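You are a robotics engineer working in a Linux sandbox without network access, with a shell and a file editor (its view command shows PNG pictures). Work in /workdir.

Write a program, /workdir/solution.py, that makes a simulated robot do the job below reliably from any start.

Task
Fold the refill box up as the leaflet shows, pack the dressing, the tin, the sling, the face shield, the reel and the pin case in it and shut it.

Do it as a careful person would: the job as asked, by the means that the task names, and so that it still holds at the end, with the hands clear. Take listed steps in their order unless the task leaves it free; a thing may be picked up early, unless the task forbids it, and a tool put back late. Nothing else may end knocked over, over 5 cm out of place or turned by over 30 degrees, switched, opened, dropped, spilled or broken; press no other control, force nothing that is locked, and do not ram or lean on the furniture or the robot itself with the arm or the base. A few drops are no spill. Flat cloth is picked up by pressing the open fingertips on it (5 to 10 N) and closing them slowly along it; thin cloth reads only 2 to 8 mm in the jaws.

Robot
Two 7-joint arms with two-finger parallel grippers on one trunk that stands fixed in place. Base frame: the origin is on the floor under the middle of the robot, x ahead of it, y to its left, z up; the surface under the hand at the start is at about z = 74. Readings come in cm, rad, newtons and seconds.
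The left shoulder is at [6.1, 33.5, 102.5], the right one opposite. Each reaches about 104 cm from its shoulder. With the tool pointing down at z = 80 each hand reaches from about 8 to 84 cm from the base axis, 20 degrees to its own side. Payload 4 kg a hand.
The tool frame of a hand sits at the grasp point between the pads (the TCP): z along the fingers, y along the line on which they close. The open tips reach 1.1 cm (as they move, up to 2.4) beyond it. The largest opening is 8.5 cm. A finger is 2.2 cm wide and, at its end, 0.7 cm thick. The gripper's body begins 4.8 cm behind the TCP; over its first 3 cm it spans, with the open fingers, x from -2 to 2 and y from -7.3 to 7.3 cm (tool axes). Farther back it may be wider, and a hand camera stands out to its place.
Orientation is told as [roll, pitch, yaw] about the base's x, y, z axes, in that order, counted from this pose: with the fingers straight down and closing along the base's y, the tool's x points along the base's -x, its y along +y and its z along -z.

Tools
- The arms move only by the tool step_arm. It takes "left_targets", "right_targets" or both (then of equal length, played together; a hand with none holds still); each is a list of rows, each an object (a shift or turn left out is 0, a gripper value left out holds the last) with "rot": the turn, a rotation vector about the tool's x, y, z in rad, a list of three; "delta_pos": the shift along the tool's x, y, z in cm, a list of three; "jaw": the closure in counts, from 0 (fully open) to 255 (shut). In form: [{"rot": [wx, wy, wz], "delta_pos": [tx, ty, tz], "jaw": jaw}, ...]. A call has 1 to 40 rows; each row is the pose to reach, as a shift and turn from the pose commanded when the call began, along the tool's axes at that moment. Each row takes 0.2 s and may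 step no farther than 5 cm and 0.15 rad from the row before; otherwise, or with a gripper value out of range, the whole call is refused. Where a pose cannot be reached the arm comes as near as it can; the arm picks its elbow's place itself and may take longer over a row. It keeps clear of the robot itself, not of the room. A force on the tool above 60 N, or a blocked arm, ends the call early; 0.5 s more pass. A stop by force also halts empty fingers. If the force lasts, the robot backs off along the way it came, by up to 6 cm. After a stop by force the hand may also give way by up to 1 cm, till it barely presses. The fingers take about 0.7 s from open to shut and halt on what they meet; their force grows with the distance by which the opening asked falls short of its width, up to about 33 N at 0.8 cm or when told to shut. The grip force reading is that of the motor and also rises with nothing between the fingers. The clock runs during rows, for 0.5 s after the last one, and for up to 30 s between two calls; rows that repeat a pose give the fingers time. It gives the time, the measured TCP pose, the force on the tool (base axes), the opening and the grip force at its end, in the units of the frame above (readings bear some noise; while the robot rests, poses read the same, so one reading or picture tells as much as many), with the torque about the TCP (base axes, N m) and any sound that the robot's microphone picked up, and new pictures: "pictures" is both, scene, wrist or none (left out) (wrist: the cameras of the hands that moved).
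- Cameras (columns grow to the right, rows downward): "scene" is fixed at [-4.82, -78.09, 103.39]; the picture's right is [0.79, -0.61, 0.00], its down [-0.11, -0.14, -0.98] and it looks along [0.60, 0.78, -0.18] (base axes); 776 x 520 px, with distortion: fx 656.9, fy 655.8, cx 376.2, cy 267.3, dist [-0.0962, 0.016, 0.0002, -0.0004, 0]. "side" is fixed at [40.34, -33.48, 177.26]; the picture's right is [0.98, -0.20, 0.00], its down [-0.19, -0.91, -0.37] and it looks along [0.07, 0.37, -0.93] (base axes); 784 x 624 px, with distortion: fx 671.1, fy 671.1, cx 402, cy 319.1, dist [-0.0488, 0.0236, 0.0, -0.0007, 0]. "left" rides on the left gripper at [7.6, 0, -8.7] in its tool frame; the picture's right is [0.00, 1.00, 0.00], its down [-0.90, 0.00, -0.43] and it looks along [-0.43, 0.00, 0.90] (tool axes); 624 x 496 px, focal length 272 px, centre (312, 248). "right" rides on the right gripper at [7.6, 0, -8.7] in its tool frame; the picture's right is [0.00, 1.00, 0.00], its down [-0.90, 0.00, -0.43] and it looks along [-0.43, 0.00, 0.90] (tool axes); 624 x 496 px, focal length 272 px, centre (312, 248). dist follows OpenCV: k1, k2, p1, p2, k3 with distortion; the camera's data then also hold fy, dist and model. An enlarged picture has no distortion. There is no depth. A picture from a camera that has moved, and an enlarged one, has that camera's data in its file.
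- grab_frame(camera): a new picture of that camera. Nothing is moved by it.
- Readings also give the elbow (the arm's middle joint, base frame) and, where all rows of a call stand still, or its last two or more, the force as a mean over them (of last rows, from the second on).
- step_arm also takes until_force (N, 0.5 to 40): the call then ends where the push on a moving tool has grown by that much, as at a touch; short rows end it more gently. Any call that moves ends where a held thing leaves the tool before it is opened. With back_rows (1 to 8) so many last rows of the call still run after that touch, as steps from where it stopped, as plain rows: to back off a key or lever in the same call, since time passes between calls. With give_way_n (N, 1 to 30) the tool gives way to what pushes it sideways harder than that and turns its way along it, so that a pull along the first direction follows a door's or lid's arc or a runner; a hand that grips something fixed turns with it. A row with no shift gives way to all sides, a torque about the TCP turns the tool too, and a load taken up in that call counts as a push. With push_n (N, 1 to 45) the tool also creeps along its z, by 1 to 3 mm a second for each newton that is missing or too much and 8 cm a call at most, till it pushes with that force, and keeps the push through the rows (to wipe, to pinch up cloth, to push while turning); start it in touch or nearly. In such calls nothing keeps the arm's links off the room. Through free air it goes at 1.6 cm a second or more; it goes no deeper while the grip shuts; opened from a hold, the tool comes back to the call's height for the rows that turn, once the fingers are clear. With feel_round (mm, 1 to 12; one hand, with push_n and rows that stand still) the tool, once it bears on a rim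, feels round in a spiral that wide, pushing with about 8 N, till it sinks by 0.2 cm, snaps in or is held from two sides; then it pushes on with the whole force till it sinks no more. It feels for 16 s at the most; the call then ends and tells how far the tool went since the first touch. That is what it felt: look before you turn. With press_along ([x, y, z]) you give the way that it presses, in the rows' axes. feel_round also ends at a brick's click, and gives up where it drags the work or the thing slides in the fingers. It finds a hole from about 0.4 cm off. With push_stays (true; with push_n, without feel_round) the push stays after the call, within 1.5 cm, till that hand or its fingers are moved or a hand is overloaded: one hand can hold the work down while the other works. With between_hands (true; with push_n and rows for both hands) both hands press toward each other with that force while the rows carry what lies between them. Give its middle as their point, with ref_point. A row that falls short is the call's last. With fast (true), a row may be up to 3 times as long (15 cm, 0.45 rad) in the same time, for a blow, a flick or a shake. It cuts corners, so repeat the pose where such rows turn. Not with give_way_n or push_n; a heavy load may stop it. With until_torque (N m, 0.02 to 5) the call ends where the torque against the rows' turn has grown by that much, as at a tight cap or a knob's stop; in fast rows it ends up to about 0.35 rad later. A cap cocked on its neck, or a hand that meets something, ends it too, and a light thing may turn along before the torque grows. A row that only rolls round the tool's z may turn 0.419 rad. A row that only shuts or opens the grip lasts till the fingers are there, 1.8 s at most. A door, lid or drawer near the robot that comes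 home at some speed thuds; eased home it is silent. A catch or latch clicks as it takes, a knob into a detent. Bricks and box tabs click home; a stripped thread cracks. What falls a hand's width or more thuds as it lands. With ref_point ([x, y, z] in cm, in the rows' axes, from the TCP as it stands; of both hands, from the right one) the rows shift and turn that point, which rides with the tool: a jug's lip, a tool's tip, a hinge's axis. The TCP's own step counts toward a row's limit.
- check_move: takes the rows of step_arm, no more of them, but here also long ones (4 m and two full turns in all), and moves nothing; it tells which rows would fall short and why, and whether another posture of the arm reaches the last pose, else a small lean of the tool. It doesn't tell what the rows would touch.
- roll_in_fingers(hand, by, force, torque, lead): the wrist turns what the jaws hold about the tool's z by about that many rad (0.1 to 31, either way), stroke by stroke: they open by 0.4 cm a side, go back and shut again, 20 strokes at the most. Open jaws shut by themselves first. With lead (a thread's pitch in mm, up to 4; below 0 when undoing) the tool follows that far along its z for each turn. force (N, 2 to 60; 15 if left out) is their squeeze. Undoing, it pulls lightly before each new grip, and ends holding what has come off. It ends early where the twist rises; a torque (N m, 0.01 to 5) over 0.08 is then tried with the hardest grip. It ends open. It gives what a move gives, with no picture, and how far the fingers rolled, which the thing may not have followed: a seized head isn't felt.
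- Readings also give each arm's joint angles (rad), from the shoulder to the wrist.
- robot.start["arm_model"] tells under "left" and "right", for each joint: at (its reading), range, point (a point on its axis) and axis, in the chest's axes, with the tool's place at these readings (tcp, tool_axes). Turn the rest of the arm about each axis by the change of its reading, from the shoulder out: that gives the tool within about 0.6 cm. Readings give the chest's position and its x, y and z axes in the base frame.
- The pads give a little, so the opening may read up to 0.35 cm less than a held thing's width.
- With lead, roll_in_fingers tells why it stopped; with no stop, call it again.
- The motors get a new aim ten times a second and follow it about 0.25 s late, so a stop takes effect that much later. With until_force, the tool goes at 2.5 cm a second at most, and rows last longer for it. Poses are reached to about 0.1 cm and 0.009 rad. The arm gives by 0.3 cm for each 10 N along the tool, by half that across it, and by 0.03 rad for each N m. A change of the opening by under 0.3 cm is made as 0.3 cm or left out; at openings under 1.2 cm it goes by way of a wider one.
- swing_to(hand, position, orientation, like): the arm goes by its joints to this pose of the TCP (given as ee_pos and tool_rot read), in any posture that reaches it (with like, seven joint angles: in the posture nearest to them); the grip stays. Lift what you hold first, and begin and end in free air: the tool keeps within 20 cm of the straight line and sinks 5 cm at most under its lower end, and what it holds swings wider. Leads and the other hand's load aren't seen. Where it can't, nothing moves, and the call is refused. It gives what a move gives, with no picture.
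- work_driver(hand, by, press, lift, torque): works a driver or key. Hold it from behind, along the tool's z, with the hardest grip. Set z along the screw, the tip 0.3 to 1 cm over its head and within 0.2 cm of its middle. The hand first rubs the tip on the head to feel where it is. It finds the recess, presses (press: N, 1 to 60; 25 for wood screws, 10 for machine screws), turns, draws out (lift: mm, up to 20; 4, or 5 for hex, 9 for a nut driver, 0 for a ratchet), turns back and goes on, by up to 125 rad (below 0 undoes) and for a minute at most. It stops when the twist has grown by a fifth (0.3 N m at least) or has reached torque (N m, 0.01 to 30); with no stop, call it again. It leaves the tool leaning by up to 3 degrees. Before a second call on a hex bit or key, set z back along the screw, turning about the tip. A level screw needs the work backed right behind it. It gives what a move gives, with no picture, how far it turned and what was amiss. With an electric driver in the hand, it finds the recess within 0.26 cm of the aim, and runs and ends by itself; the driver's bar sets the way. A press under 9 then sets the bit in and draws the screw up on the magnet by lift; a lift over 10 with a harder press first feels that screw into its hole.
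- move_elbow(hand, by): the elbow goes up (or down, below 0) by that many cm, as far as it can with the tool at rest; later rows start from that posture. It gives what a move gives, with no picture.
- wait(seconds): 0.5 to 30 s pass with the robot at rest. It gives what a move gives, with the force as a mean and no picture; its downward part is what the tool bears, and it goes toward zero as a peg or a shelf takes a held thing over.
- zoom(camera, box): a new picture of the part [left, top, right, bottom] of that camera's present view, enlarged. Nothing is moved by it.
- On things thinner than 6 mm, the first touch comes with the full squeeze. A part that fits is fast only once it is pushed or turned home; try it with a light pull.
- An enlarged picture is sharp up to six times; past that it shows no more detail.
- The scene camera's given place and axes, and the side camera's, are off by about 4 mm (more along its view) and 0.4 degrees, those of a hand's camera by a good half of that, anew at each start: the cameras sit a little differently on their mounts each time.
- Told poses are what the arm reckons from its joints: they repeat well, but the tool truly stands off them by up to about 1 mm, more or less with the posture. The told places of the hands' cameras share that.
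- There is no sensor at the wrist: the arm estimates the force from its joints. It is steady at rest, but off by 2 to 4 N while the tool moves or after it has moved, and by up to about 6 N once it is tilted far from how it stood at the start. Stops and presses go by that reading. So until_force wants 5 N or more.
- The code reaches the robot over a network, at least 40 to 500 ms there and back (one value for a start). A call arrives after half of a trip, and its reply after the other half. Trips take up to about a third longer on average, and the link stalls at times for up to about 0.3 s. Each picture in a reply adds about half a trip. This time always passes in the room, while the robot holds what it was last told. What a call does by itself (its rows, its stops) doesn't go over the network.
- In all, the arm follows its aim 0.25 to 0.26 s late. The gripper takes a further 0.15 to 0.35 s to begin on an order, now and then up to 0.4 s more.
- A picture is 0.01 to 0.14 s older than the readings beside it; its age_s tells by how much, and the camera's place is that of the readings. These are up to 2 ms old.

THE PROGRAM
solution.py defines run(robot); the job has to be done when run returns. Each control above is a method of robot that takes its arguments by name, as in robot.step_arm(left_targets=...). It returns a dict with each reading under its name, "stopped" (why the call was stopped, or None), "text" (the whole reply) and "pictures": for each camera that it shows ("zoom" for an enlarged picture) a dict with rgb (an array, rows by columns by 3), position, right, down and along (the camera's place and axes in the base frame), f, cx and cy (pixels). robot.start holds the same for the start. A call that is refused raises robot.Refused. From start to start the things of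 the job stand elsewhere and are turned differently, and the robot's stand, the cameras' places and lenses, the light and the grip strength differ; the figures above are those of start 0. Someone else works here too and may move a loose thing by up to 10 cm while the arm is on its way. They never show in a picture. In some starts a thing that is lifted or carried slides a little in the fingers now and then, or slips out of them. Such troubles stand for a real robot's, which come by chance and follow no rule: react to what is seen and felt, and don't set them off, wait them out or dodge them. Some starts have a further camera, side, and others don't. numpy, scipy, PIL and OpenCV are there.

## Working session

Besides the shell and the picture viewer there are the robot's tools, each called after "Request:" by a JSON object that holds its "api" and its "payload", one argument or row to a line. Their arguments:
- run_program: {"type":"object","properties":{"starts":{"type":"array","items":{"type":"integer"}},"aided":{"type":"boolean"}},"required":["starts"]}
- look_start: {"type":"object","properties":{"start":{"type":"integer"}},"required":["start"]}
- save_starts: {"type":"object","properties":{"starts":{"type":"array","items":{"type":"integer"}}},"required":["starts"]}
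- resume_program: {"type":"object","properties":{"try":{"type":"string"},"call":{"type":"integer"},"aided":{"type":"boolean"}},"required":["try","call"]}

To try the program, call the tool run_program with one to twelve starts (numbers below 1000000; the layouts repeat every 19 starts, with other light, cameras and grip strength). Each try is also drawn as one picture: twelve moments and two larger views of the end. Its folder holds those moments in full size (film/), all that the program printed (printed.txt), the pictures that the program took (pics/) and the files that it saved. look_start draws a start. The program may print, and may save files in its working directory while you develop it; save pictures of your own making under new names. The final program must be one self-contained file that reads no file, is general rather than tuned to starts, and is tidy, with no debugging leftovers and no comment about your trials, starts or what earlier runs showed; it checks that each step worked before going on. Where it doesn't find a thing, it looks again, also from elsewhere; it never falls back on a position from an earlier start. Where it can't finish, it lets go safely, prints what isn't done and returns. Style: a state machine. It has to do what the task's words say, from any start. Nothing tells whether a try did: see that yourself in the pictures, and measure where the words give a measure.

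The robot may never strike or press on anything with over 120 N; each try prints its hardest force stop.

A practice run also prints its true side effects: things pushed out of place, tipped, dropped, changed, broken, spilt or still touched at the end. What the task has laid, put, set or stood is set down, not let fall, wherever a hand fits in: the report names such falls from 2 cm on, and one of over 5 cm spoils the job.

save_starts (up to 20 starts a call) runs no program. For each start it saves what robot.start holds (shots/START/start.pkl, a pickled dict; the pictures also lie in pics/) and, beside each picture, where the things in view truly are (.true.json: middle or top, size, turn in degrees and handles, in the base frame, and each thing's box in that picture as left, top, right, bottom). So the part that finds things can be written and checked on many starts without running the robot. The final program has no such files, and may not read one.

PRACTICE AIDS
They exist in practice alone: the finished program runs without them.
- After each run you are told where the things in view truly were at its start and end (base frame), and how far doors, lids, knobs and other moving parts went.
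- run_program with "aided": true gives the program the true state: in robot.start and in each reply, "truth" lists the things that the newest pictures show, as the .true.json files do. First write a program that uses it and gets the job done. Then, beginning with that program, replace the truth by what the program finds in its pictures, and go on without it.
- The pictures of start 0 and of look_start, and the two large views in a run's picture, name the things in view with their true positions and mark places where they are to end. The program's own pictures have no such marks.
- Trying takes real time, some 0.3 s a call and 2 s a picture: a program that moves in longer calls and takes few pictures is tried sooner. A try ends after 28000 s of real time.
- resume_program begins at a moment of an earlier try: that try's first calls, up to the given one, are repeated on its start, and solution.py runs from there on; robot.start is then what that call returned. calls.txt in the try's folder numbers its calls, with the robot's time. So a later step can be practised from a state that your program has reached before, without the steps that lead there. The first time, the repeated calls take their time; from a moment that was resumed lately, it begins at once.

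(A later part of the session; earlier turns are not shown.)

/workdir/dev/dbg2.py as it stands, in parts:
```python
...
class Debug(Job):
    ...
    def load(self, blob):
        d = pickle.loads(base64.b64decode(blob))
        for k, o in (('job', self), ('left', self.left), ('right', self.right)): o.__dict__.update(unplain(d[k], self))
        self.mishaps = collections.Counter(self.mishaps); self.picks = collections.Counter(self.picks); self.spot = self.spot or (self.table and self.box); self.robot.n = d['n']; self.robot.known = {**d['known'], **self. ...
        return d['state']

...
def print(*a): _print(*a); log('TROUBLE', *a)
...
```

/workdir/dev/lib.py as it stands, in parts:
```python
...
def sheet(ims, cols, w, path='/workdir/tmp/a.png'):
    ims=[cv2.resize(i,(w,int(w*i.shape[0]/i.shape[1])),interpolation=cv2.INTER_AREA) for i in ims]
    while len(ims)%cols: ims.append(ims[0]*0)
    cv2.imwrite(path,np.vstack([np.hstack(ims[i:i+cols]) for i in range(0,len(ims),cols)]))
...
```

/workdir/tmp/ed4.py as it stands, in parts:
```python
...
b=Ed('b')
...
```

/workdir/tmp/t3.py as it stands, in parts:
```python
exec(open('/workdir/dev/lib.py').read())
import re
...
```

View /workdir/tmp/b.png

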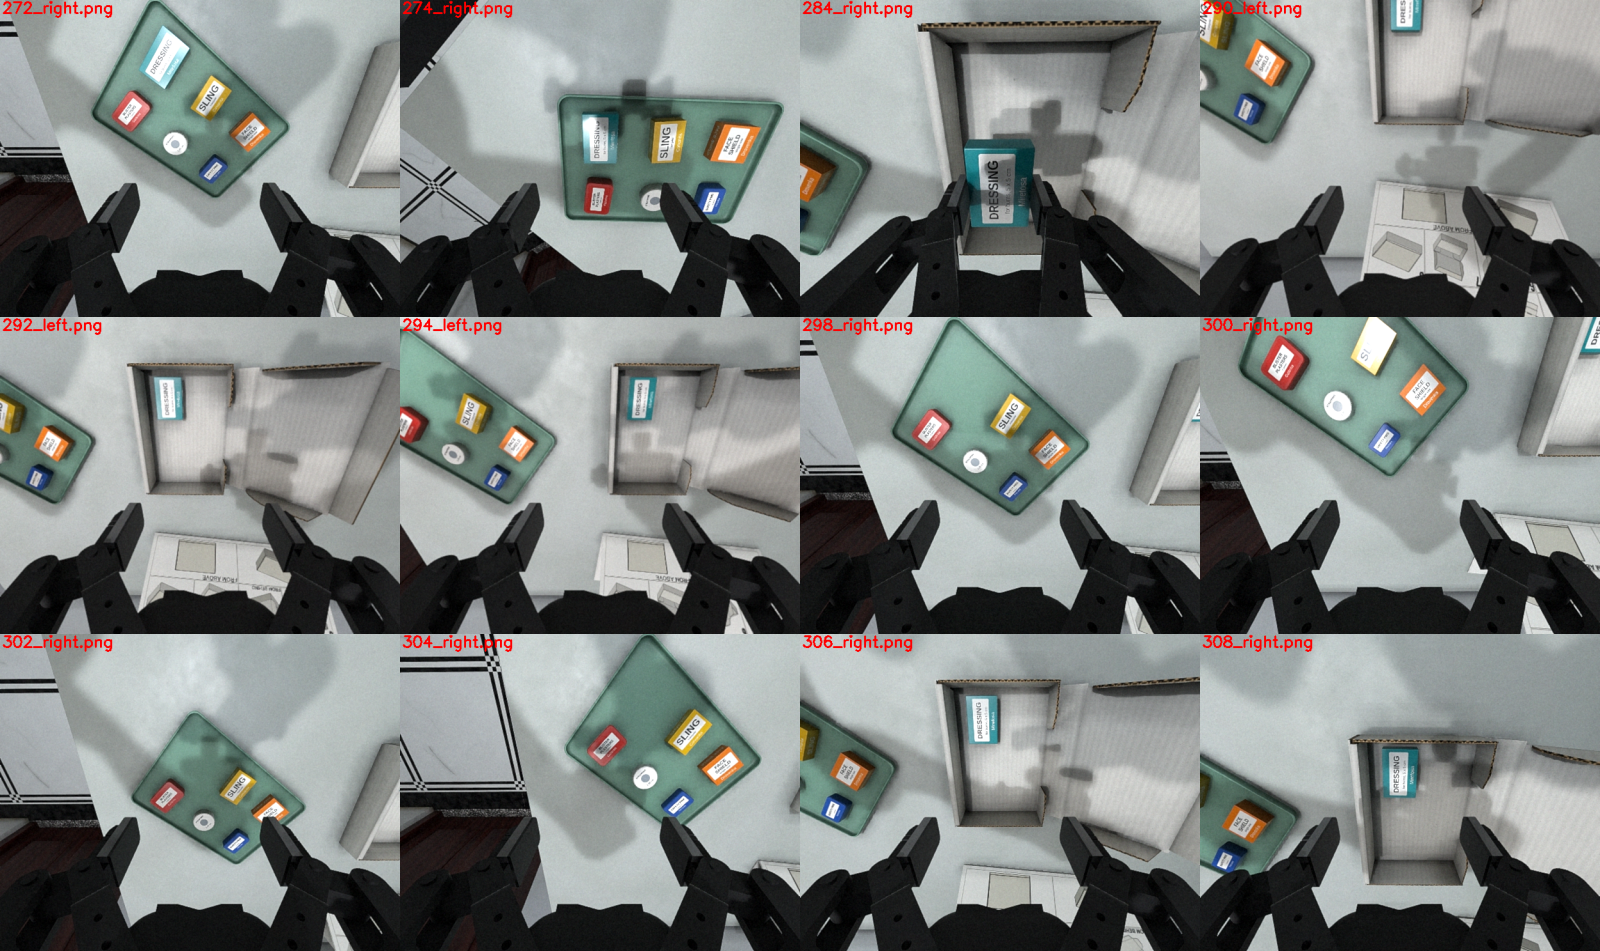

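View /workdir/tmp/a.png

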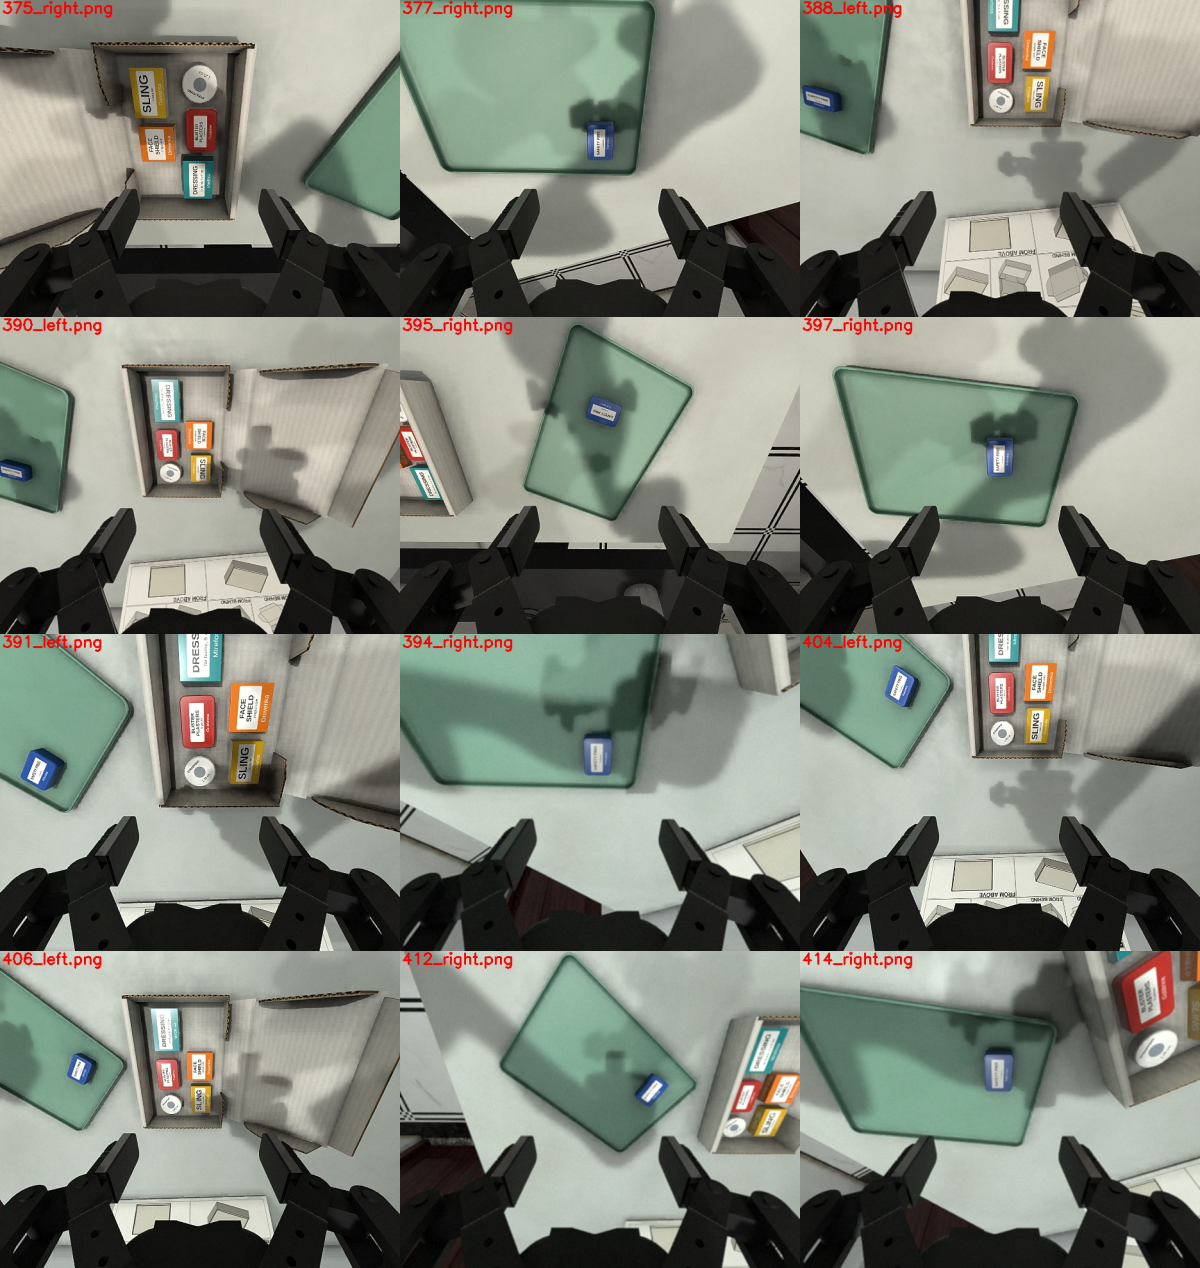

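```bash
cd /workdir && python3 - <<'EOF'
import json,glob
for n in (274,284,290):
    f=glob.glob(f'runs/085_start307/pics/{n:03d}_*.json')[0]; j=json.load(open(f)); print(n,{k:j[k] for k in j if k in('position','time','age_s')})
EOF
awk '$1>=232 && $1<=262' runs/085_start307/calls.txt | tr '\n' ';'; echo; grep -c grab_frame runs/085_start307/calls.txt; ls runs/085_start307/pics/*.png | wc -l; ls runs/085_start307/pics/*.png | sed 's/.*\///' | grep -n -E "^(274|284|290)"; grep -n grab_frame runs/085_start307/calls.txt | cut -d: -f2 | awk '{print NR": "$1" "$2}' | sed -n 38,52p | tr '\n' ';'
```

```text
274 {'position': [32.59, -21.39, 97.02], 'age_s': 0.117}
284 {'position': [39.7, 9.95, 92.31], 'age_s': 0.122}
290 {'position': [51.34, 9.54, 107.66], 'age_s': 0.125}
232 437.0 s grab_frame;233 439.0 s step_arm;234 441.7 s step_arm;235 442.5 s step_arm;236 444.4 s step_arm;237 446.3 s step_arm;238 447.6 s step_arm;239 450.4 s step_arm;240 451.9 s step_arm;241 452.2 s grab_frame;242 453.8 s step_arm;243 456.8 s step_arm;244 459.9 s step_arm;245 462.8 s step_arm;246 465.5 s step_arm;247 465.9 s grab_frame;248 467.7 s step_arm;249 468.1 s grab_frame;250 469.9 s step_arm;251 470.3 s grab_frame;252 474.9 s step_arm;253 476.4 s step_arm;254 476.8 s grab_frame;255 479.0 s step_arm;256 479.4 s grab_frame;257 482.2 s step_arm;258 482.6 s grab_frame;259 484.8 s step_arm;260 485.1 s grab_frame;261 489.0 s step_arm;262 489.3 s grab_frame;
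75
79
47:274_right.png
48:284_right.png
49:290_left.png
38: 211 381.2;39: 217 406.0;40: 222 413.2;41: 227 428.1;42: 230 434.0;43: 232 437.0;44: 241 452.2;45: 247 465.9;46: 249 468.1;47: 251 470.3;48: 254 476.8;49: 256 479.4;50: 258 482.6;51: 260 485.1;52: 262 489.3;
```

Request:
{"api": "run_program", "payload": {
  "starts": [314,315,316,317,318,319,320,321,322,329]
}}

```text
start 314: the program ran to its end; ended at 711 s after 358 calls; force stops 0; side effects: none; picture: runs/086_start314/film.png
truly, at the start (base frame, cm): refill box middle [51.7, 18.5, 74.1], turned -1.0 degrees; dressing middle [55.0, -10.3, 75.3], turned 68.0 degrees; refill box inside top [51.7, 18.7, 74.3], turned -1.0 degrees; tin middle [51.2, -18.8, 75.3], turned 61.0 degrees; sling middle [62.9, -13.7, 75.4], turned 71.0 degrees; face shield middle [70.8, -17.2, 75.3], turned 63.0 degrees; reel middle [59.1, -22.3, 75.2], turned 64.0 degrees; pin case middle [66.9, -25.8, 75.2], turned 67.0 degrees; refill box front wall middle [51.6, 8.4, 74.1], turned to -0.0 degrees (shut 90.0, open 0.0); refill box wall top middle [51.6, 5.6, 74.1], turned to -0.0 degrees (shut 90.0, open 0.0); refill box inner wall middle [51.5, 2.9, 74.1], turned to -0.0 degrees (shut 90.0, open 0.0); refill box right side middle [64.8, 18.3, 74.1], turned to 0.0 degrees (shut 90.0, open 0.0); refill box right front ear middle [64.7, 8.1, 74.1], turned to -0.0 degrees (shut 90.0, open 0.0); refill box back wall middle [51.9, 28.6, 74.1], turned to -0.0 degrees (shut 90.0, open 0.0); refill box left side middle [38.6, 18.7, 74.1], turned to 0.0 degrees (shut 90.0, open 0.0); refill box left front ear middle [38.5, 8.4, 74.1], turned to -0.0 degrees (shut 90.0, open 0.0)
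truly, at the end (base frame, cm): refill box middle [49.4, 12.0, 74.1], turned 0.0 degrees; dressing middle [43.5, 9.5, 75.2], turned 1.0 degrees; refill box inside top [49.4, 12.2, 74.3], turned 0.0 degrees; tin middle [50.6, 9.3, 75.2], turned 1.0 degrees; sling middle [55.5, 15.5, 75.3], turned 0.0 degrees; face shield middle [49.1, 15.2, 75.2], turned 0.0 degrees; reel middle [56.7, 9.5, 75.1], turned 64.0 degrees; pin case middle [42.8, 15.7, 75.1], turned 1.0 degrees; refill box wall top middle [49.5, 4.7, 79.1], turned to 86.2 degrees (shut 90.0, open 0.0); refill box left front ear middle [41.7, 4.7, 76.6], turned to 89.6 degrees (shut 90.0, open 0.0); refill box left back ear middle [41.5, 19.4, 76.6], turned to 89.6 degrees (shut 90.0, open 0.0); refill box front wall middle [49.5, 4.4, 76.6], turned to 89.4 degrees (shut 90.0, open 0.0); refill box back wall middle [49.4, 19.8, 76.6], turned to 87.5 degrees (shut 90.0, open 0.0); refill box inner wall middle [49.5, 5.1, 76.7], turned to 93.0 degrees (shut 90.0, open 0.0); refill box lid flap middle [49.5, 5.5, 76.8], turned to 86.3 degrees (shut 90.0, open 0.0); refill tray middle [61.0, -18.0, 74.6], turned 66.0 degrees
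truly, parts that move: refill box front wall turns from 90 (shut) to 0 (open) degrees: -0 at the start, -0 to 90.7 on the way, 89.4 at the end; refill box wall top turns from 90 (shut) to 0 (open) degrees: -0 at the start, -0 to 89.2 on the way, 86.2 at the end; refill box inner wall turns from 90 (shut) to 0 (open) degrees: -0 at the start, -0 to 154.7 on the way, 93 at the end; refill box right side turns from 90 (shut) to 0 (open) degrees: 0 at the start, 0 to 92 on the way, 89.3 at the end; refill box right front ear turns from 90 (shut) to 0 (open) degrees: -0 at the start, -0 to 172 on the way, 89.6 at the end; refill box back wall turns from 90 (shut) to 0 (open) degrees: -0 at the start, -0.1 to 90.5 on the way, 87.5 at the end; refill box left side turns from 90 (shut) to 0 (open) degrees: 0 at the start, 0 to 92 on the way, 89 at the end; refill box left front ear turns from 90 (shut) to 0 (open) degrees: -0 at the start, -0 to 172 on the way, 89.6 at the end

start 315: the program ran to its end; ended at 643 s after 373 calls; force stops 0; side effects: none; picture: runs/086_start315/film.png
truly, at the start (base frame, cm): refill box middle [40.1, 17.2, 74.1], turned -86.0 degrees; dressing middle [48.3, -28.6, 75.3], turned -168.0 degrees; refill box inside top [40.2, 17.2, 74.3], turned -86.0 degrees; tin middle [57.5, -27.0, 75.3], turned -175.0 degrees; sling middle [46.8, -20.1, 75.4], turned -165.0 degrees; face shield middle [45.3, -11.7, 75.3], turned -173.0 degrees; reel middle [56.0, -18.5, 75.2], turned -172.0 degrees; pin case middle [54.5, -10.0, 75.2], turned -169.0 degrees; refill box back wall middle [50.1, 18.0, 74.1], turned to -0.0 degrees (shut 90.0, open 0.0); refill box lid middle [59.7, 18.7, 74.1], turned to 0.0 degrees (shut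 90.0, open 0.0); refill box right back ear middle [51.1, 4.9, 74.1], turned to 0.0 degrees (shut 90.0, open 0.0); refill box right lid wing middle [61.0, 6.7, 74.1], turned to 0.0 degrees (shut 90.0, open 0.0); refill tray middle [51.4, -19.3, 74.6], turned -170.0 degrees; refill box left back ear middle [49.1, 31.1, 74.1], turned to 0.0 degrees (shut 90.0, open 0.0); refill box right side middle [41.1, 4.1, 74.1], turned to 0.0 degrees (shut 90.0, open 0.0); refill box left lid wing middle [59.1, 30.8, 74.1], turned to 0.0 degrees (shut 90.0, open 0.0)
truly, at the end (base frame, cm): refill box middle [47.6, 12.0, 74.1], turned -1.0 degrees; dressing middle [41.3, 9.8, 75.2], turned 179.0 degrees; refill box inside top [47.6, 12.2, 74.3], turned -1.0 degrees; tin middle [48.7, 9.0, 75.2], turned 180.0 degrees; sling middle [53.5, 15.5, 75.3], turned 179.0 degrees; face shield middle [47.4, 15.1, 75.2], turned 179.0 degrees; reel middle [54.5, 9.4, 75.1], turned -172.0 degrees; pin case middle [41.0, 15.7, 75.1], turned 180.0 degrees; refill tray middle [51.4, -19.3, 74.6], turned -170.0 degrees; refill box wall top middle [47.5, 4.7, 79.1], turned to 86.6 degrees (shut 90.0, open 0.0); refill box front wall middle [47.5, 4.4, 76.6], turned to 89.4 degrees (shut 90.0, open 0.0); refill box back wall middle [47.7, 19.8, 76.6], turned to 87.5 degrees (shut 90.0, open 0.0); refill box left front ear middle [39.8, 4.8, 76.6], turned to 89.6 degrees (shut 90.0, open 0.0); refill box inner wall middle [47.5, 5.1, 76.7], turned to 92.6 degrees (shut 90.0, open 0.0); refill box left back ear middle [39.8, 19.5, 76.6], turned to 89.6 degrees (shut 90.0, open 0.0); refill box lid flap middle [47.5, 5.5, 76.8], turned to 86.2 degrees (shut 90.0, open 0.0)
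truly, parts that move: refill box back wall turns from 90 (shut) to 0 (open) degrees: -0 at the start, -0.1 to 90.5 on the way, 87.5 at the end; refill box lid turns from 90 (shut) to 0 (open) degrees: 0 at the start, -0.1 to 93.5 on the way, 93.5 at the end; refill box right back ear turns from 90 (shut) to 0 (open) degrees: 0 at the start, 0 to 172 on the way, 89.6 at the end; refill box right lid wing turns from 90 (shut) to 0 (open) degrees: 0 at the start, 0 to 172 on the way, 93.2 at the end; refill box left back ear turns from 90 (shut) to 0 (open) degrees: 0 at the start, 0 to 172 on the way, 89.6 at the end; refill box right side turns from 90 (shut) to 0 (open) degrees: 0 at the start, 0 to 92 on the way, 89.4 at the end; refill box left lid wing turns from 90 (shut) to 0 (open) degrees: 0 at the start, -0.3 to 172 on the way, 93.5 at the end; refill box lid flap turns from 90 (shut) to 0 (open) degrees: 0 at the start, 0 to 101.9 on the way, 86.2 at the end

start 316: the program ran to its end; ended at 673 s after 369 calls; force stops 0; side effects: none; picture: runs/086_start316/film.png
truly, at the start (base frame, cm): refill box middle [55.8, 21.2, 74.1], turned 19.0 degrees; dressing middle [65.6, -25.7, 75.3], turned -107.0 degrees; refill box inside top [55.7, 21.4, 74.3], turned 19.0 degrees; tin middle [68.7, -16.8, 75.3], turned -114.0 degrees; sling middle [57.4, -22.9, 75.4], turned -104.0 degrees; face shield middle [49.3, -20.0, 75.3], turned -112.0 degrees; reel middle [60.5, -14.0, 75.2], turned -111.0 degrees; pin case middle [52.4, -11.1, 75.2], turned -108.0 degrees; refill box left side middle [43.4, 17.0, 74.1], turned to 0.0 degrees (shut 90.0, open 0.0); refill box left front ear middle [46.7, 7.3, 74.1], turned to -0.0 degrees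 (shut 90.0, open 0.0); refill box left back ear middle [40.1, 26.5, 74.1], turned to 0.0 degrees (shut 90.0, open 0.0); refill tray middle [59.0, -18.4, 74.6], turned -109.0 degrees; refill box front wall middle [59.0, 11.6, 74.1], turned to -0.0 degrees (shut 90.0, open 0.0); refill box back wall middle [52.5, 30.8, 74.1], turned to -0.0 degrees (shut 90.0, open 0.0); refill box wall top middle [59.9, 9.0, 74.1], turned to -0.0 degrees (shut 90.0, open 0.0); refill box left lid wing middle [37.9, 36.3, 74.1], turned to 0.0 degrees (shut 90.0, open 0.0)
truly, at the end (base frame, cm): refill box middle [49.3, 12.3, 74.1], turned 1.0 degrees; dressing middle [43.4, 9.8, 75.2], turned -179.0 degrees; refill box inside top [49.3, 12.5, 74.3], turned 1.0 degrees; tin middle [50.6, 9.5, 75.2], turned -179.0 degrees; sling middle [55.4, 15.8, 75.3], turned -179.0 degrees; face shield middle [49.0, 15.4, 75.2], turned -179.0 degrees; reel middle [56.6, 9.9, 75.1], turned -111.0 degrees; pin case middle [42.8, 15.8, 75.1], turned -178.0 degrees; refill box wall top middle [49.5, 5.0, 79.1], turned to 87.2 degrees (shut 90.0, open 0.0); refill box left front ear middle [41.7, 4.8, 76.6], turned to 89.6 degrees (shut 90.0, open 0.0); refill tray middle [59.0, -18.4, 74.6], turned -109.0 degrees; refill box front wall middle [49.5, 4.6, 76.6], turned to 89.4 degrees (shut 90.0, open 0.0); refill box back wall middle [49.2, 20.1, 76.6], turned to 87.5 degrees (shut 90.0, open 0.0); refill box left back ear middle [41.2, 19.5, 76.6], turned to 89.5 degrees (shut 90.0, open 0.0); refill box inner wall middle [49.5, 5.3, 76.7], turned to 92.0 degrees (shut 90.0, open 0.0); refill box lid flap middle [49.5, 5.8, 76.9], turned to 86.6 degrees (shut 90.0, open 0.0)
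truly, parts that move: refill box left side turns from 90 (shut) to 0 (open) degrees: 0 at the start, 0 to 92 on the way, 89 at the end; refill box left front ear turns from 90 (shut) to 0 (open) degrees: -0 at the start, -0 to 172 on the way, 89.6 at the end; refill box left back ear turns from 90 (shut) to 0 (open) degrees: 0 at the start, 0 to 172 on the way, 89.5 at the end; refill box front wall turns from 90 (shut) to 0 (open) degrees: -0 at the start, -0 to 90.6 on the way, 89.4 at the end; refill box back wall turns from 90 (shut) to 0 (open) degrees: -0 at the start, -0.1 to 90.5 on the way, 87.5 at the end; refill box wall top turns from 90 (shut) to 0 (open) degrees: -0 at the start, -0 to 90.3 on the way, 87.2 at the end; refill box left lid wing turns from 90 (shut) to 0 (open) degrees: 0 at the start, 0 to 172 on the way, 93.5 at the end; refill box right side turns from 90 (shut) to 0 (open) degrees: 0 at the start, 0 to 92 on the way, 89.3 at the end
pick: the right hand does not get down

start 317: the program ran to its end; ended at 738 s after 379 calls; force stops 0; side effects: none; picture: runs/086_start317/film.png
truly, at the start (base frame, cm): refill box middle [48.2, 28.1, 74.1], turned -35.0 degrees; dressing middle [36.0, -19.4, 75.3], turned 128.0 degrees; refill box inside top [48.3, 28.2, 74.3], turned -35.0 degrees; tin middle [41.6, -27.0, 75.3], turned 121.0 degrees; sling middle [43.0, -14.3, 75.4], turned 131.0 degrees; face shield middle [49.9, -9.3, 75.3], turned 123.0 degrees; reel middle [48.5, -21.9, 75.2], turned 124.0 degrees; pin case middle [55.5, -16.8, 75.2], turned 127.0 degrees; refill box right front ear middle [53.2, 12.2, 74.1], turned to -0.0 degrees (shut 90.0, open 0.0); refill box right side middle [59.0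, 20.6, 74.1], turned to 0.0 degrees (shut 90.0, open 0.0); refill box front wall middle [42.5, 19.8, 74.1], turned to -0.0 degrees (shut 90.0, open 0.0); refill box wall top middle [40.9, 17.5, 74.1], turned to -0.0 degrees (shut 90.0, open 0.0); refill box inner wall middle [39.3, 15.2, 74.1], turned to -0.0 degrees (shut 90.0, open 0.0); refill box right back ear middle [64.7, 28.9, 74.1], turned to 0.0 degrees (shut 90.0, open 0.0); refill box back wall middle [54.0, 36.4, 74.1], turned to -0.0 degrees (shut 90.0, open 0.0); refill tray middle [45.7, -18.1, 74.6], turned 126.0 degrees
truly, at the end (base frame, cm): refill box middle [47.9, 12.7, 74.1], turned 0.0 degrees; dressing middle [41.8, 10.5, 75.2], turned 179.0 degrees; refill box inside top [47.9, 12.8, 74.3], turned 0.0 degrees; tin middle [49.2, 9.9, 75.2], turned -180.0 degrees; sling middle [54.0, 16.2, 75.3], turned 179.0 degrees; face shield middle [47.6, 15.9, 75.2], turned 180.0 degrees; reel middle [55.1, 10.2, 75.1], turned 124.0 degrees; pin case middle [41.3, 16.5, 75.1], turned 180.0 degrees; refill tray middle [45.7, -18.1, 74.6], turned 126.0 degrees; refill box wall top middle [47.9, 5.3, 79.1], turned to 87.0 degrees (shut 90.0, open 0.0); refill box front wall middle [47.9, 5.0, 76.6], turned to 89.4 degrees (shut 90.0, open 0.0); refill box back wall middle [47.9, 20.4, 76.6], turned to 87.5 degrees (shut 90.0, open 0.0); refill box left front ear middle [40.1, 5.4, 76.6], turned to 89.6 degrees (shut 90.0, open 0.0); refill box left back ear middle [40.0, 20.1, 76.6], turned to 89.6 degrees (shut 90.0, open 0.0); refill box inner wall middle [47.9, 5.7, 76.7], turned to 92.3 degrees (shut 90.0, open 0.0); refill box lid flap middle [47.9, 6.1, 76.8], turned to 86.0 degrees (shut 90.0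, open 0.0)
truly, parts that move: refill box right front ear turns from 90 (shut) to 0 (open) degrees: -0 at the start, -0 to 172 on the way, 89.6 at the end; refill box right side turns from 90 (shut) to 0 (open) degrees: 0 at the start, 0 to 92 on the way, 89.4 at the end; refill box front wall turns from 90 (shut) to 0 (open) degrees: -0 at the start, -0 to 90.7 on the way, 89.4 at the end; refill box wall top turns from 90 (shut) to 0 (open) degrees: -0 at the start, -0.1 to 89.9 on the way, 87 at the end; refill box inner wall turns from 90 (shut) to 0 (open) degrees: -0 at the start, -0 to 154.7 on the way, 92.3 at the end; refill box right back ear turns from 90 (shut) to 0 (open) degrees: 0 at the start, 0 to 172 on the way, 89.6 at the end; refill box back wall turns from 90 (shut) to 0 (open) degrees: -0 at the start, -0.1 to 90.5 on the way, 87.5 at the end; refill box left front ear turns from 90 (shut) to 0 (open) degrees: -0 at the start, -0 to 172 on the way, 89.6 at the end

start 318: the program ran to its end; ended at 717 s after 372 calls; force stops 0; side effects: none; picture: runs/086_start318/film.png
truly, at the start (base frame, cm): refill box middle [38.9, 20.6, 74.1], turned -64.0 degrees; dressing middle [33.2, -24.5, 75.3], turned -173.0 degrees; refill box inside top [39.0, 20.6, 74.3], turned -64.0 degrees; tin middle [42.6, -23.7, 75.3], turned -180.0 degrees; sling middle [32.4, -15.9, 75.4], turned -170.0 degrees; face shield middle [31.7, -7.4, 75.3], turned -178.0 degrees; reel middle [41.8, -15.1, 75.2], turned -177.0 degrees; pin case middle [41.0, -6.5, 75.2], turned -174.0 degrees; refill box back wall middle [47.9, 25.0, 74.1], turned to -0.0 degrees (shut 90.0, open 0.0); refill box right back ear middle [53.7, 13.3,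 74.1], turned to 0.0 degrees (shut 90.0, open 0.0); refill box lid middle [56.5, 29.3, 74.1], turned to 0.0 degrees (shut 90.0, open 0.0); refill box right lid wing middle [62.2, 18.6, 74.1], turned to 0.0 degrees (shut 90.0, open 0.0); refill box right side middle [44.7, 8.8, 74.1], turned to 0.0 degrees (shut 90.0, open 0.0); refill box left back ear middle [42.1, 36.8, 74.1], turned to 0.0 degrees (shut 90.0, open 0.0); refill box lid flap middle [64.7, 33.4, 74.1], turned to 0.0 degrees (shut 90.0, open 0.0); refill box left lid wing middle [51.5, 40.3, 74.1], turned to 0.0 degrees (shut 90.0, open 0.0)
truly, at the end (base frame, cm): refill box middle [47.9, 12.2, 74.1], turned -1.0 degrees; dressing middle [41.8, 10.0, 75.2], turned 179.0 degrees; refill box inside top [47.9, 12.3, 74.3], turned -1.0 degrees; tin middle [48.9, 9.4, 75.2], turned 179.0 degrees; sling middle [54.0, 15.5, 75.3], turned 178.0 degrees; face shield middle [47.7, 15.5, 75.2], turned 179.0 degrees; reel middle [54.9, 9.5, 75.1], turned -178.0 degrees; pin case middle [41.5, 16.0, 75.1], turned 179.0 degrees; refill tray middle [37.1, -15.5, 74.6], turned -175.0 degrees; refill box wall top middle [47.7, 4.8, 79.1], turned to 86.5 degrees (shut 90.0, open 0.0); refill box front wall middle [47.7, 4.5, 76.6], turned to 89.4 degrees (shut 90.0, open 0.0); refill box back wall middle [48.1, 19.9, 76.6], turned to 87.5 degrees (shut 90.0, open 0.0); refill box left back ear middle [40.1, 19.7, 76.6], turned to 89.6 degrees (shut 90.0, open 0.0); refill box left front ear middle [40.0, 5.0, 76.6], turned to 89.6 degrees (shut 90.0, open 0.0); refill box inner wall middle [47.7, 5.2, 76.7], turned to 92.6 degrees (shut 90.0, open 0.0); refill box lid flap middle [47.7, 5.6, 76.7], turned to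 85.8 degrees (shut 90.0, open 0.0)
truly, parts that move: refill box back wall turns from 90 (shut) to 0 (open) degrees: -0 at the start, -0.1 to 90.5 on the way, 87.5 at the end; refill box right back ear turns from 90 (shut) to 0 (open) degrees: 0 at the start, 0 to 172 on the way, 89.6 at the end; refill box lid turns from 90 (shut) to 0 (open) degrees: 0 at the start, -0.1 to 93.9 on the way, 93.9 at the end; refill box right lid wing turns from 90 (shut) to 0 (open) degrees: 0 at the start, 0 to 172 on the way, 93.8 at the end; refill box right side turns from 90 (shut) to 0 (open) degrees: 0 at the start, 0 to 92 on the way, 89.5 at the end; refill box left back ear turns from 90 (shut) to 0 (open) degrees: 0 at the start, 0 to 172 on the way, 89.6 at the end; refill box lid flap turns from 90 (shut) to 0 (open) degrees: 0 at the start, 0 to 99.6 on the way, 85.8 at the end; refill box left lid wing turns from 90 (shut) to 0 (open) degrees: 0 at the start, -0.1 to 172 on the way, 93.9 at the end

start 319: the program ran to its end; ended at 714 s after 384 calls; force stops 0; side effects: none; picture: runs/086_start319/film.png
truly, at the start (base frame, cm): refill box middle [41.7, 33.4, 74.1], turned -110.0 degrees; dressing middle [37.2, -8.3, 75.3], turned 115.0 degrees; refill box inside top [41.8, 33.4, 74.3], turned -110.0 degrees; tin middle [40.8, -16.9, 75.3], turned 108.0 degrees; sling middle [45.1, -5.0, 75.4], turned 118.0 degrees; face shield middle [53.0, -1.7, 75.3], turned 110.0 degrees; reel middle [48.7, -13.6, 75.2], turned 111.0 degrees; pin case middle [56.6, -10.3, 75.2], turned 114.0 degrees; refill tray middle [46.9, -9.3, 74.6], turned 113.0 degrees; refill box right back ear middle [46.6, 17.7, 74.1], turned to 0.0 degrees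 (shut 90.0, open 0.0); refill box back wall middle [51.2, 30.0, 74.1], turned to -0.0 degrees (shut 90.0, open 0.0); refill box right lid wing middle [56.3, 15.2, 74.1], turned to 0.0 degrees (shut 90.0, open 0.0); refill box lid middle [60.2, 26.6, 74.1], turned to 0.0 degrees (shut 90.0, open 0.0); refill box right side middle [37.2, 21.1, 74.1], turned to 0.0 degrees (shut 90.0, open 0.0); refill box lid flap middle [68.8, 23.5, 74.1], turned to 0.0 degrees (shut 90.0, open 0.0); refill box left back ear middle [55.7, 42.3, 74.1], turned to 0.0 degrees (shut 90.0, open 0.0)
truly, at the end (base frame, cm): refill box middle [48.1, 17.3, 74.1], turned 0.0 degrees; dressing middle [42.1, 14.9, 75.2], turned 179.0 degrees; refill box inside top [48.1, 17.4, 74.3], turned 0.0 degrees; tin middle [49.5, 14.4, 75.2], turned -179.0 degrees; sling middle [54.0, 20.7, 75.3], turned 180.0 degrees; face shield middle [47.7, 20.5, 75.2], turned -180.0 degrees; reel middle [55.3, 14.8, 75.1], turned 109.0 degrees; pin case middle [41.7, 21.0, 75.1], turned 180.0 degrees; refill tray middle [46.9, -9.4, 74.6], turned 112.0 degrees; refill box wall top middle [48.1, 9.9, 79.1], turned to 87.9 degrees (shut 90.0, open 0.0); refill box front wall middle [48.1, 9.6, 76.6], turned to 89.4 degrees (shut 90.0, open 0.0); refill box back wall middle [48.1, 25.0, 76.6], turned to 87.5 degrees (shut 90.0, open 0.0); refill box left front ear middle [40.4, 9.9, 76.6], turned to 89.6 degrees (shut 90.0, open 0.0); refill box left back ear middle [40.2, 24.6, 76.6], turned to 89.5 degrees (shut 90.0, open 0.0); refill box inner wall middle [48.1, 10.3, 76.7], turned to 91.3 degrees (shut 90.0, open 0.0); refill box lid flap middle [48.1, 10.7, 76.9], turned to 86.6 degrees (shut 90.0, open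 0.0)
truly, parts that move: refill box right back ear turns from 90 (shut) to 0 (open) degrees: 0 at the start, 0 to 172 on the way, 89.5 at the end; refill box back wall turns from 90 (shut) to 0 (open) degrees: -0 at the start, -0.1 to 90.5 on the way, 87.5 at the end; refill box right lid wing turns from 90 (shut) to 0 (open) degrees: 0 at the start, 0 to 172 on the way, 93.8 at the end; refill box lid turns from 90 (shut) to 0 (open) degrees: 0 at the start, 0 to 93 on the way, 93 at the end; refill box right side turns from 90 (shut) to 0 (open) degrees: 0 at the start, 0 to 92 on the way, 89.3 at the end; refill box lid flap turns from 90 (shut) to 0 (open) degrees: 0 at the start, 0 to 100 on the way, 86.6 at the end; refill box left back ear turns from 90 (shut) to 0 (open) degrees: 0 at the start, 0 to 172 on the way, 89.5 at the end; refill box left lid wing turns from 90 (shut) to 0 (open) degrees: 0 at the start, -0.2 to 172 on the way, 93.8 at the end

start 320: the program ran to its end; ended at 728 s after 394 calls; force stops 0; side effects: none; picture: runs/086_start320/film.png
truly, at the start (base frame, cm): refill box middle [38.5, 29.7, 74.1], turned -69.0 degrees; dressing middle [42.6, 0.5, 75.3], turned 97.0 degrees; refill box inside top [38.6, 29.8, 74.3], turned -69.0 degrees; tin middle [43.5, -8.9, 75.3], turned 90.0 degrees; sling middle [51.2, 1.3, 75.4], turned 100.0 degrees; face shield middle [59.7, 2.1, 75.3], turned 92.0 degrees; reel middle [52.0, -8.1, 75.2], turned 93.0 degrees; pin case middle [60.6, -7.3, 75.2], turned 96.0 degrees; refill box right back ear middle [52.5, 21.1, 74.1], turned to 0.0 degrees (shut 90.0, open 0.0); refill box back wall middle [47.9, 33.3, 74.1], turned to -0.0 degrees (shut 90.0, open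 0.0); refill box right side middle [43.1, 17.4, 74.1], turned to 0.0 degrees (shut 90.0, open 0.0); refill box right lid wing middle [61.5, 25.6, 74.1], turned to 0.0 degrees (shut 90.0, open 0.0); refill box lid middle [56.9, 36.7, 74.1], turned to 0.0 degrees (shut 90.0, open 0.0); refill box right front ear middle [33.6, 13.8, 74.1], turned to -0.0 degrees (shut 90.0, open 0.0); refill box front wall middle [29.0, 26.1, 74.1], turned to -0.0 degrees (shut 90.0, open 0.0); refill tray middle [51.6, -3.4, 74.6], turned 95.0 degrees
truly, at the end (base frame, cm): refill box middle [48.3, 20.0, 74.1], turned 0.0 degrees; dressing middle [42.4, 17.5, 75.2], turned 180.0 degrees; refill box inside top [48.3, 20.2, 74.3], turned 0.0 degrees; tin middle [49.6, 17.1, 75.2], turned -179.0 degrees; sling middle [54.4, 23.5, 75.3], turned 180.0 degrees; face shield middle [48.0, 23.0, 75.2], turned -180.0 degrees; reel middle [55.4, 17.4, 75.1], turned 93.0 degrees; pin case middle [41.8, 23.8, 75.1], turned -180.0 degrees; refill tray middle [51.7, -3.6, 74.6], turned 95.0 degrees; refill box wall top middle [48.4, 12.7, 79.1], turned to 85.4 degrees (shut 90.0, open 0.0); refill box front wall middle [48.4, 12.3, 76.6], turned to 89.4 degrees (shut 90.0, open 0.0); refill box left front ear middle [40.6, 12.7, 76.6], turned to 89.6 degrees (shut 90.0, open 0.0); refill box back wall middle [48.3, 27.8, 76.6], turned to 87.5 degrees (shut 90.0, open 0.0); refill box left back ear middle [40.4, 27.3, 76.6], turned to 89.6 degrees (shut 90.0, open 0.0); refill box inner wall middle [48.4, 13.1, 76.7], turned to 93.7 degrees (shut 90.0, open 0.0); refill box lid flap middle [48.4, 13.5, 76.9], turned to 86.7 degrees (shut 90.0, open 0.0)
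truly, parts that move: refill box right back ear turns from 90 (shut) to 0 (open) degrees: 0 at the start, 0 to 172 on the way, 89.6 at the end; refill box back wall turns from 90 (shut) to 0 (open) degrees: -0 at the start, -0.1 to 90.5 on the way, 87.5 at the end; refill box right side turns from 90 (shut) to 0 (open) degrees: 0 at the start, 0 to 92 on the way, 89.3 at the end; refill box right lid wing turns from 90 (shut) to 0 (open) degrees: 0 at the start, 0 to 172 on the way, 93.9 at the end; refill box lid turns from 90 (shut) to 0 (open) degrees: 0 at the start, -0.1 to 93 on the way, 93 at the end; refill box right front ear turns from 90 (shut) to 0 (open) degrees: -0 at the start, -0 to 172 on the way, 89.6 at the end; refill box front wall turns from 90 (shut) to 0 (open) degrees: -0 at the start, -0 to 90.6 on the way, 89.4 at the end; refill box left back ear turns from 90 (shut) to 0 (open) degrees: 0 at the start, 0 to 172 on the way, 89.6 at the end

start 321: the program ran to its end; ended at 710 s after 380 calls; force stops 0; side effects: none; picture: runs/086_start321/film.png
truly, at the start (base frame, cm): refill box middle [57.1, 13.4, 74.1], turned -54.0 degrees; dressing middle [47.6, -35.2, 75.3], turned 172.0 degrees; refill box inside top [57.3, 13.5, 74.3], turned -54.0 degrees; tin middle [56.9, -36.8, 75.3], turned 165.0 degrees; sling middle [49.1, -26.7, 75.4], turned 175.0 degrees; face shield middle [50.6, -18.2, 75.3], turned 167.0 degrees; reel middle [58.4, -28.3, 75.2], turned 168.0 degrees; pin case middle [59.9, -19.9, 75.2], turned 171.0 degrees; refill box inner wall middle [44.4, 4.3, 74.1], turned to -0.0 degrees (shut 90.0, open 0.0); refill box wall top middle [46.6, 5.9, 74.1], turned to -0.0 degrees (shut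 90.0, open 0.0); refill box front wall middle [48.9, 7.5, 74.1], turned to -0.0 degrees (shut 90.0, open 0.0); refill box right front ear middle [56.4, -3.3, 74.1], turned to -0.0 degrees (shut 90.0, open 0.0); refill box left front ear middle [41.2, 18.1, 74.1], turned to -0.0 degrees (shut 90.0, open 0.0); refill tray middle [53.7, -27.5, 74.6], turned 170.0 degrees; refill box right side middle [64.7, 2.7, 74.1], turned to 0.0 degrees (shut 90.0, open 0.0); refill box left side middle [49.5, 24.0, 74.1], turned to 0.0 degrees (shut 90.0, open 0.0)
truly, at the end (base frame, cm): refill box middle [49.4, 11.5, 74.1], turned -1.0 degrees; dressing middle [43.4, 9.3, 75.2], turned 179.0 degrees; refill box inside top [49.4, 11.7, 74.3], turned -1.0 degrees; tin middle [50.4, 8.5, 75.2], turned 179.0 degrees; sling middle [55.4, 14.9, 75.3], turned 179.0 degrees; face shield middle [49.1, 14.6, 75.2], turned 179.0 degrees; reel middle [56.5, 8.9, 75.1], turned 167.0 degrees; pin case middle [43.0, 15.2, 75.1], turned 179.0 degrees; refill box wall top middle [49.3, 4.2, 79.1], turned to 87.3 degrees (shut 90.0, open 0.0); refill box left back ear middle [41.6, 19.0, 76.6], turned to 89.5 degrees (shut 90.0, open 0.0); refill tray middle [53.7, -27.5, 74.6], turned 170.0 degrees; refill box left front ear middle [41.5, 4.3, 76.6], turned to 89.6 degrees (shut 90.0, open 0.0); refill box back wall middle [49.6, 19.3, 76.6], turned to 87.5 degrees (shut 90.0, open 0.0); refill box front wall middle [49.3, 3.8, 76.6], turned to 89.4 degrees (shut 90.0, open 0.0); refill box inner wall middle [49.3, 4.5, 76.7], turned to 91.8 degrees (shut 90.0, open 0.0); refill box lid flap middle [49.3, 5.0, 76.8], turned to 86.3 degrees (shut 90.0, open 0.0)
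truly, parts that move: refill box inner wall turns from 90 (shut) to 0 (open) degrees: -0 at the start, -0 to 154.7 on the way, 91.8 at the end; refill box wall top turns from 90 (shut) to 0 (open) degrees: -0 at the start, -0 to 89.7 on the way, 87.3 at the end; refill box front wall turns from 90 (shut) to 0 (open) degrees: -0 at the start, -0 to 90.6 on the way, 89.4 at the end; refill box right front ear turns from 90 (shut) to 0 (open) degrees: -0 at the start, -0 to 172 on the way, 89.6 at the end; refill box left front ear turns from 90 (shut) to 0 (open) degrees: -0 at the start, -0 to 172 on the way, 89.6 at the end; refill box right side turns from 90 (shut) to 0 (open) degrees: 0 at the start, 0 to 92 on the way, 89.3 at the end; refill box left side turns from 90 (shut) to 0 (open) degrees: 0 at the start, 0 to 92 on the way, 89.1 at the end; refill box back wall turns from 90 (shut) to 0 (open) degrees: -0 at the start, -0.1 to 90.5 on the way, 87.5 at the end

start 322: the program ran to its end; ended at 703 s after 394 calls; force stops 0; side effects: none; picture: runs/086_start322/film.png
truly, at the start (base frame, cm): refill box middle [48.3, 36.0, 74.1], turned -36.0 degrees; dressing middle [62.7, -6.4, 75.3], turned -98.0 degrees; refill box inside top [48.3, 36.2, 74.3], turned -36.0 degrees; tin middle [64.4, 2.8, 75.3], turned -105.0 degrees; sling middle [54.2, -4.9, 75.4], turned -95.0 degrees; face shield middle [45.8, -3.4, 75.3], turned -103.0 degrees; reel middle [55.9, 4.4, 75.2], turned -102.0 degrees; pin case middle [47.4, 5.9, 75.2], turned -99.0 degrees; refill box right side middle [58.9, 28.3, 74.1], turned to 0.0 degrees (shut 90.0, open 0.0); refill box right back ear middle [64.8, 36.5, 74.1], turned to 0.0 degrees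 (shut 90.0, open 0.0); refill box right front ear middle [52.8, 20.0, 74.1], turned to -0.0 degrees (shut 90.0, open 0.0); refill box back wall middle [54.2, 44.2, 74.1], turned to -0.0 degrees (shut 90.0, open 0.0); refill box front wall middle [42.3, 27.8, 74.1], turned to -0.0 degrees (shut 90.0, open 0.0); refill box wall top middle [40.7, 25.6, 74.1], turned to -0.0 degrees (shut 90.0, open 0.0); refill box inner wall middle [39.0, 23.4, 74.1], turned to -0.0 degrees (shut 90.0, open 0.0); refill box left side middle [37.6, 43.7, 74.1], turned to 0.0 degrees (shut 90.0, open 0.0)
truly, at the end (base frame, cm): refill box middle [49.5, 21.8, 74.1], turned 0.0 degrees; dressing middle [43.5, 19.3, 75.2], turned -179.0 degrees; refill box inside top [49.5, 22.0, 74.3], turned 0.0 degrees; tin middle [50.8, 19.1, 75.2], turned -180.0 degrees; sling middle [55.7, 25.4, 75.3], turned 180.0 degrees; face shield middle [49.0, 25.1, 75.2], turned 0.0 degrees; reel middle [57.0, 19.2, 75.1], turned -102.0 degrees; pin case middle [43.0, 25.4, 75.1], turned -179.0 degrees; refill tray middle [55.1, -0.3, 74.6], turned -100.0 degrees; refill box wall top middle [49.6, 14.4, 79.1], turned to 86.6 degrees (shut 90.0, open 0.0); refill box left front ear middle [41.8, 14.4, 76.6], turned to 89.6 degrees (shut 90.0, open 0.0); refill box front wall middle [49.6, 14.1, 76.6], turned to 89.4 degrees (shut 90.0, open 0.0); refill box left back ear middle [41.6, 29.1, 76.6], turned to 89.6 degrees (shut 90.0, open 0.0); refill box back wall middle [49.5, 29.6, 76.6], turned to 87.5 degrees (shut 90.0, open 0.0); refill box inner wall middle [49.6, 14.8, 76.7], turned to 92.8 degrees (shut 90.0, open 0.0); refill box lid flap middle [49.6, 15.3, 76.7], turned to 85.8 degrees (shut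 90.0, open 0.0)
truly, parts that move: refill box right side turns from 90 (shut) to 0 (open) degrees: 0 at the start, 0 to 92 on the way, 89.4 at the end; refill box right back ear turns from 90 (shut) to 0 (open) degrees: 0 at the start, 0 to 172 on the way, 89.6 at the end; refill box right front ear turns from 90 (shut) to 0 (open) degrees: -0 at the start, -0 to 172 on the way, 89.6 at the end; refill box back wall turns from 90 (shut) to 0 (open) degrees: -0 at the start, -0.1 to 90.5 on the way, 87.5 at the end; refill box front wall turns from 90 (shut) to 0 (open) degrees: -0 at the start, -0 to 90.6 on the way, 89.4 at the end; refill box wall top turns from 90 (shut) to 0 (open) degrees: -0 at the start, -0 to 89.4 on the way, 86.6 at the end; refill box inner wall turns from 90 (shut) to 0 (open) degrees: -0 at the start, -0 to 154.6 on the way, 92.8 at the end; refill box left side turns from 90 (shut) to 0 (open) degrees: 0 at the start, 0 to 92 on the way, 89 at the end

start 329: the program ran to its end; ended at 790 s after 410 calls; force stops 0; side effects: none; picture: runs/086_start329/film.png
truly, at the start (base frame, cm): refill box middle [59.9, 40.0, 74.1], turned 1.0 degrees; dressing middle [43.3, -9.2, 75.3], turned 142.0 degrees; refill box inside top [59.9, 40.2, 74.3], turned 1.0 degrees; tin middle [50.4, -15.2, 75.3], turned 135.0 degrees; sling middle [48.8, -2.6, 75.4], turned 145.0 degrees; face shield middle [54.3, 4.0, 75.3], turned 137.0 degrees; reel middle [56.0, -8.7, 75.2], turned 138.0 degrees; pin case middle [61.5, -2.1, 75.2], turned 141.0 degrees; refill box left front ear middle [47.1, 29.5, 74.1], turned to -0.0 degrees (shut 90.0, open 0.0); refill box inner wall middle [60.3, 24.4, 74.1], turned to -0.0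 degrees (shut 90.0, open 0.0); refill box wall top middle [60.2, 27.1, 74.1], turned to -0.0 degrees (shut 90.0, open 0.0); refill box front wall middle [60.2, 29.9, 74.1], turned to -0.0 degrees (shut 90.0, open 0.0); refill tray middle [52.4, -5.6, 74.6], turned 140.0 degrees; refill box left side middle [46.8, 39.8, 74.1], turned to 0.0 degrees (shut 90.0, open 0.0); refill box right front ear middle [73.3, 30.1, 74.1], turned to -0.0 degrees (shut 90.0, open 0.0); refill box left back ear middle [46.6, 49.8, 74.1], turned to 0.0 degrees (shut 90.0, open 0.0)
truly, at the end (base frame, cm): refill box middle [57.5, 20.8, 74.1], turned 0.0 degrees; dressing middle [51.7, 18.4, 75.2], turned 180.0 degrees; tin middle [59.2, 18.2, 75.2], turned 180.0 degrees; sling middle [63.7, 24.3, 75.3], turned 180.0 degrees; face shield middle [57.3, 24.1, 75.2], turned -180.0 degrees; reel middle [64.7, 18.3, 75.1], turned 137.0 degrees; pin case middle [51.1, 24.5, 75.1], turned 180.0 degrees; refill tray middle [52.4, -5.6, 74.6], turned 140.0 degrees; refill box left front ear middle [49.8, 13.5, 76.6], turned to 89.6 degrees (shut 90.0, open 0.0); refill box left back ear middle [49.6, 28.2, 76.6], turned to 89.6 degrees (shut 90.0, open 0.0); refill box wall top middle [57.5, 13.5, 79.1], turned to 86.5 degrees (shut 90.0, open 0.0); refill box front wall middle [57.5, 13.1, 76.6], turned to 89.5 degrees (shut 90.0, open 0.0); refill box back wall middle [57.5, 28.6, 76.6], turned to 87.5 degrees (shut 90.0, open 0.0); refill box inner wall middle [57.5, 13.8, 76.7], turned to 93.5 degrees (shut 90.0, open 0.0); refill box lid flap middle [57.5, 14.3, 76.8], turned to 85.5 degrees (shut 90.0, open 0.0); refill box left lid wing middle [47.4, 21.2, 77.1], turned to 92.2 degrees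 (shut 90.0, open 0.0)
truly, parts that move: refill box left front ear turns from 90 (shut) to 0 (open) degrees: -0 at the start, -0 to 172 on the way, 89.6 at the end; refill box inner wall turns from 90 (shut) to 0 (open) degrees: -0 at the start, -0 to 154.6 on the way, 93.5 at the end; refill box wall top turns from 90 (shut) to 0 (open) degrees: -0 at the start, -0 to 90 on the way, 86.5 at the end; refill box front wall turns from 90 (shut) to 0 (open) degrees: -0 at the start, -0 to 90.6 on the way, 89.5 at the end; refill box left side turns from 90 (shut) to 0 (open) degrees: 0 at the start, 0 to 92 on the way, 89.3 at the end; refill box right front ear turns from 90 (shut) to 0 (open) degrees: -0 at the start, -0 to 172 on the way, 89.6 at the end; refill box left back ear turns from 90 (shut) to 0 (open) degrees: 0 at the start, 0 to 172 on the way, 89.6 at the end; refill box right side turns from 90 (shut) to 0 (open) degrees: 0 at the start, 0 to 92 on the way, 89.3 at the end
raise_near_side: no free way for the right hand
```

```bash
cd /workdir && cp -r dev/src dev/src_085 && python3 - <<'EOF'
exec(open('/workdir/dev/lib.py').read())
ims=[]
for d in sorted(glob.glob('runs/085_start*')+glob.glob('runs/086_start*')):
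    f=sorted(glob.glob(d+'/pics/*.png'))[-1]; a=cv2.imread(f)[:380]; a=np.clip(a*200./np.percentile(a,90),0,255).astype('u1')
    cv2.putText(a,d[-3:],(3,40),0,1.4,(0,0,255),3); ims.append(a)
sheet(ims,5,300,'/workdir/tmp/b.png')
EOF
ls runs/086_start316/pics/*.png | sed 's/.*\///; s/_right.png/r/; s/_left.png/l/' | tail -32 | tr '\n' ' '
```

```text
236l 245l 252r 257l 263l 266r 268r 276l 278l 280l 283r 285r 294r 300r 303r 311r 317r 320r 329r 336r 339r 347r 353r 355r 365r 372r 374r 383r 389r 391r 393r 419r 
```

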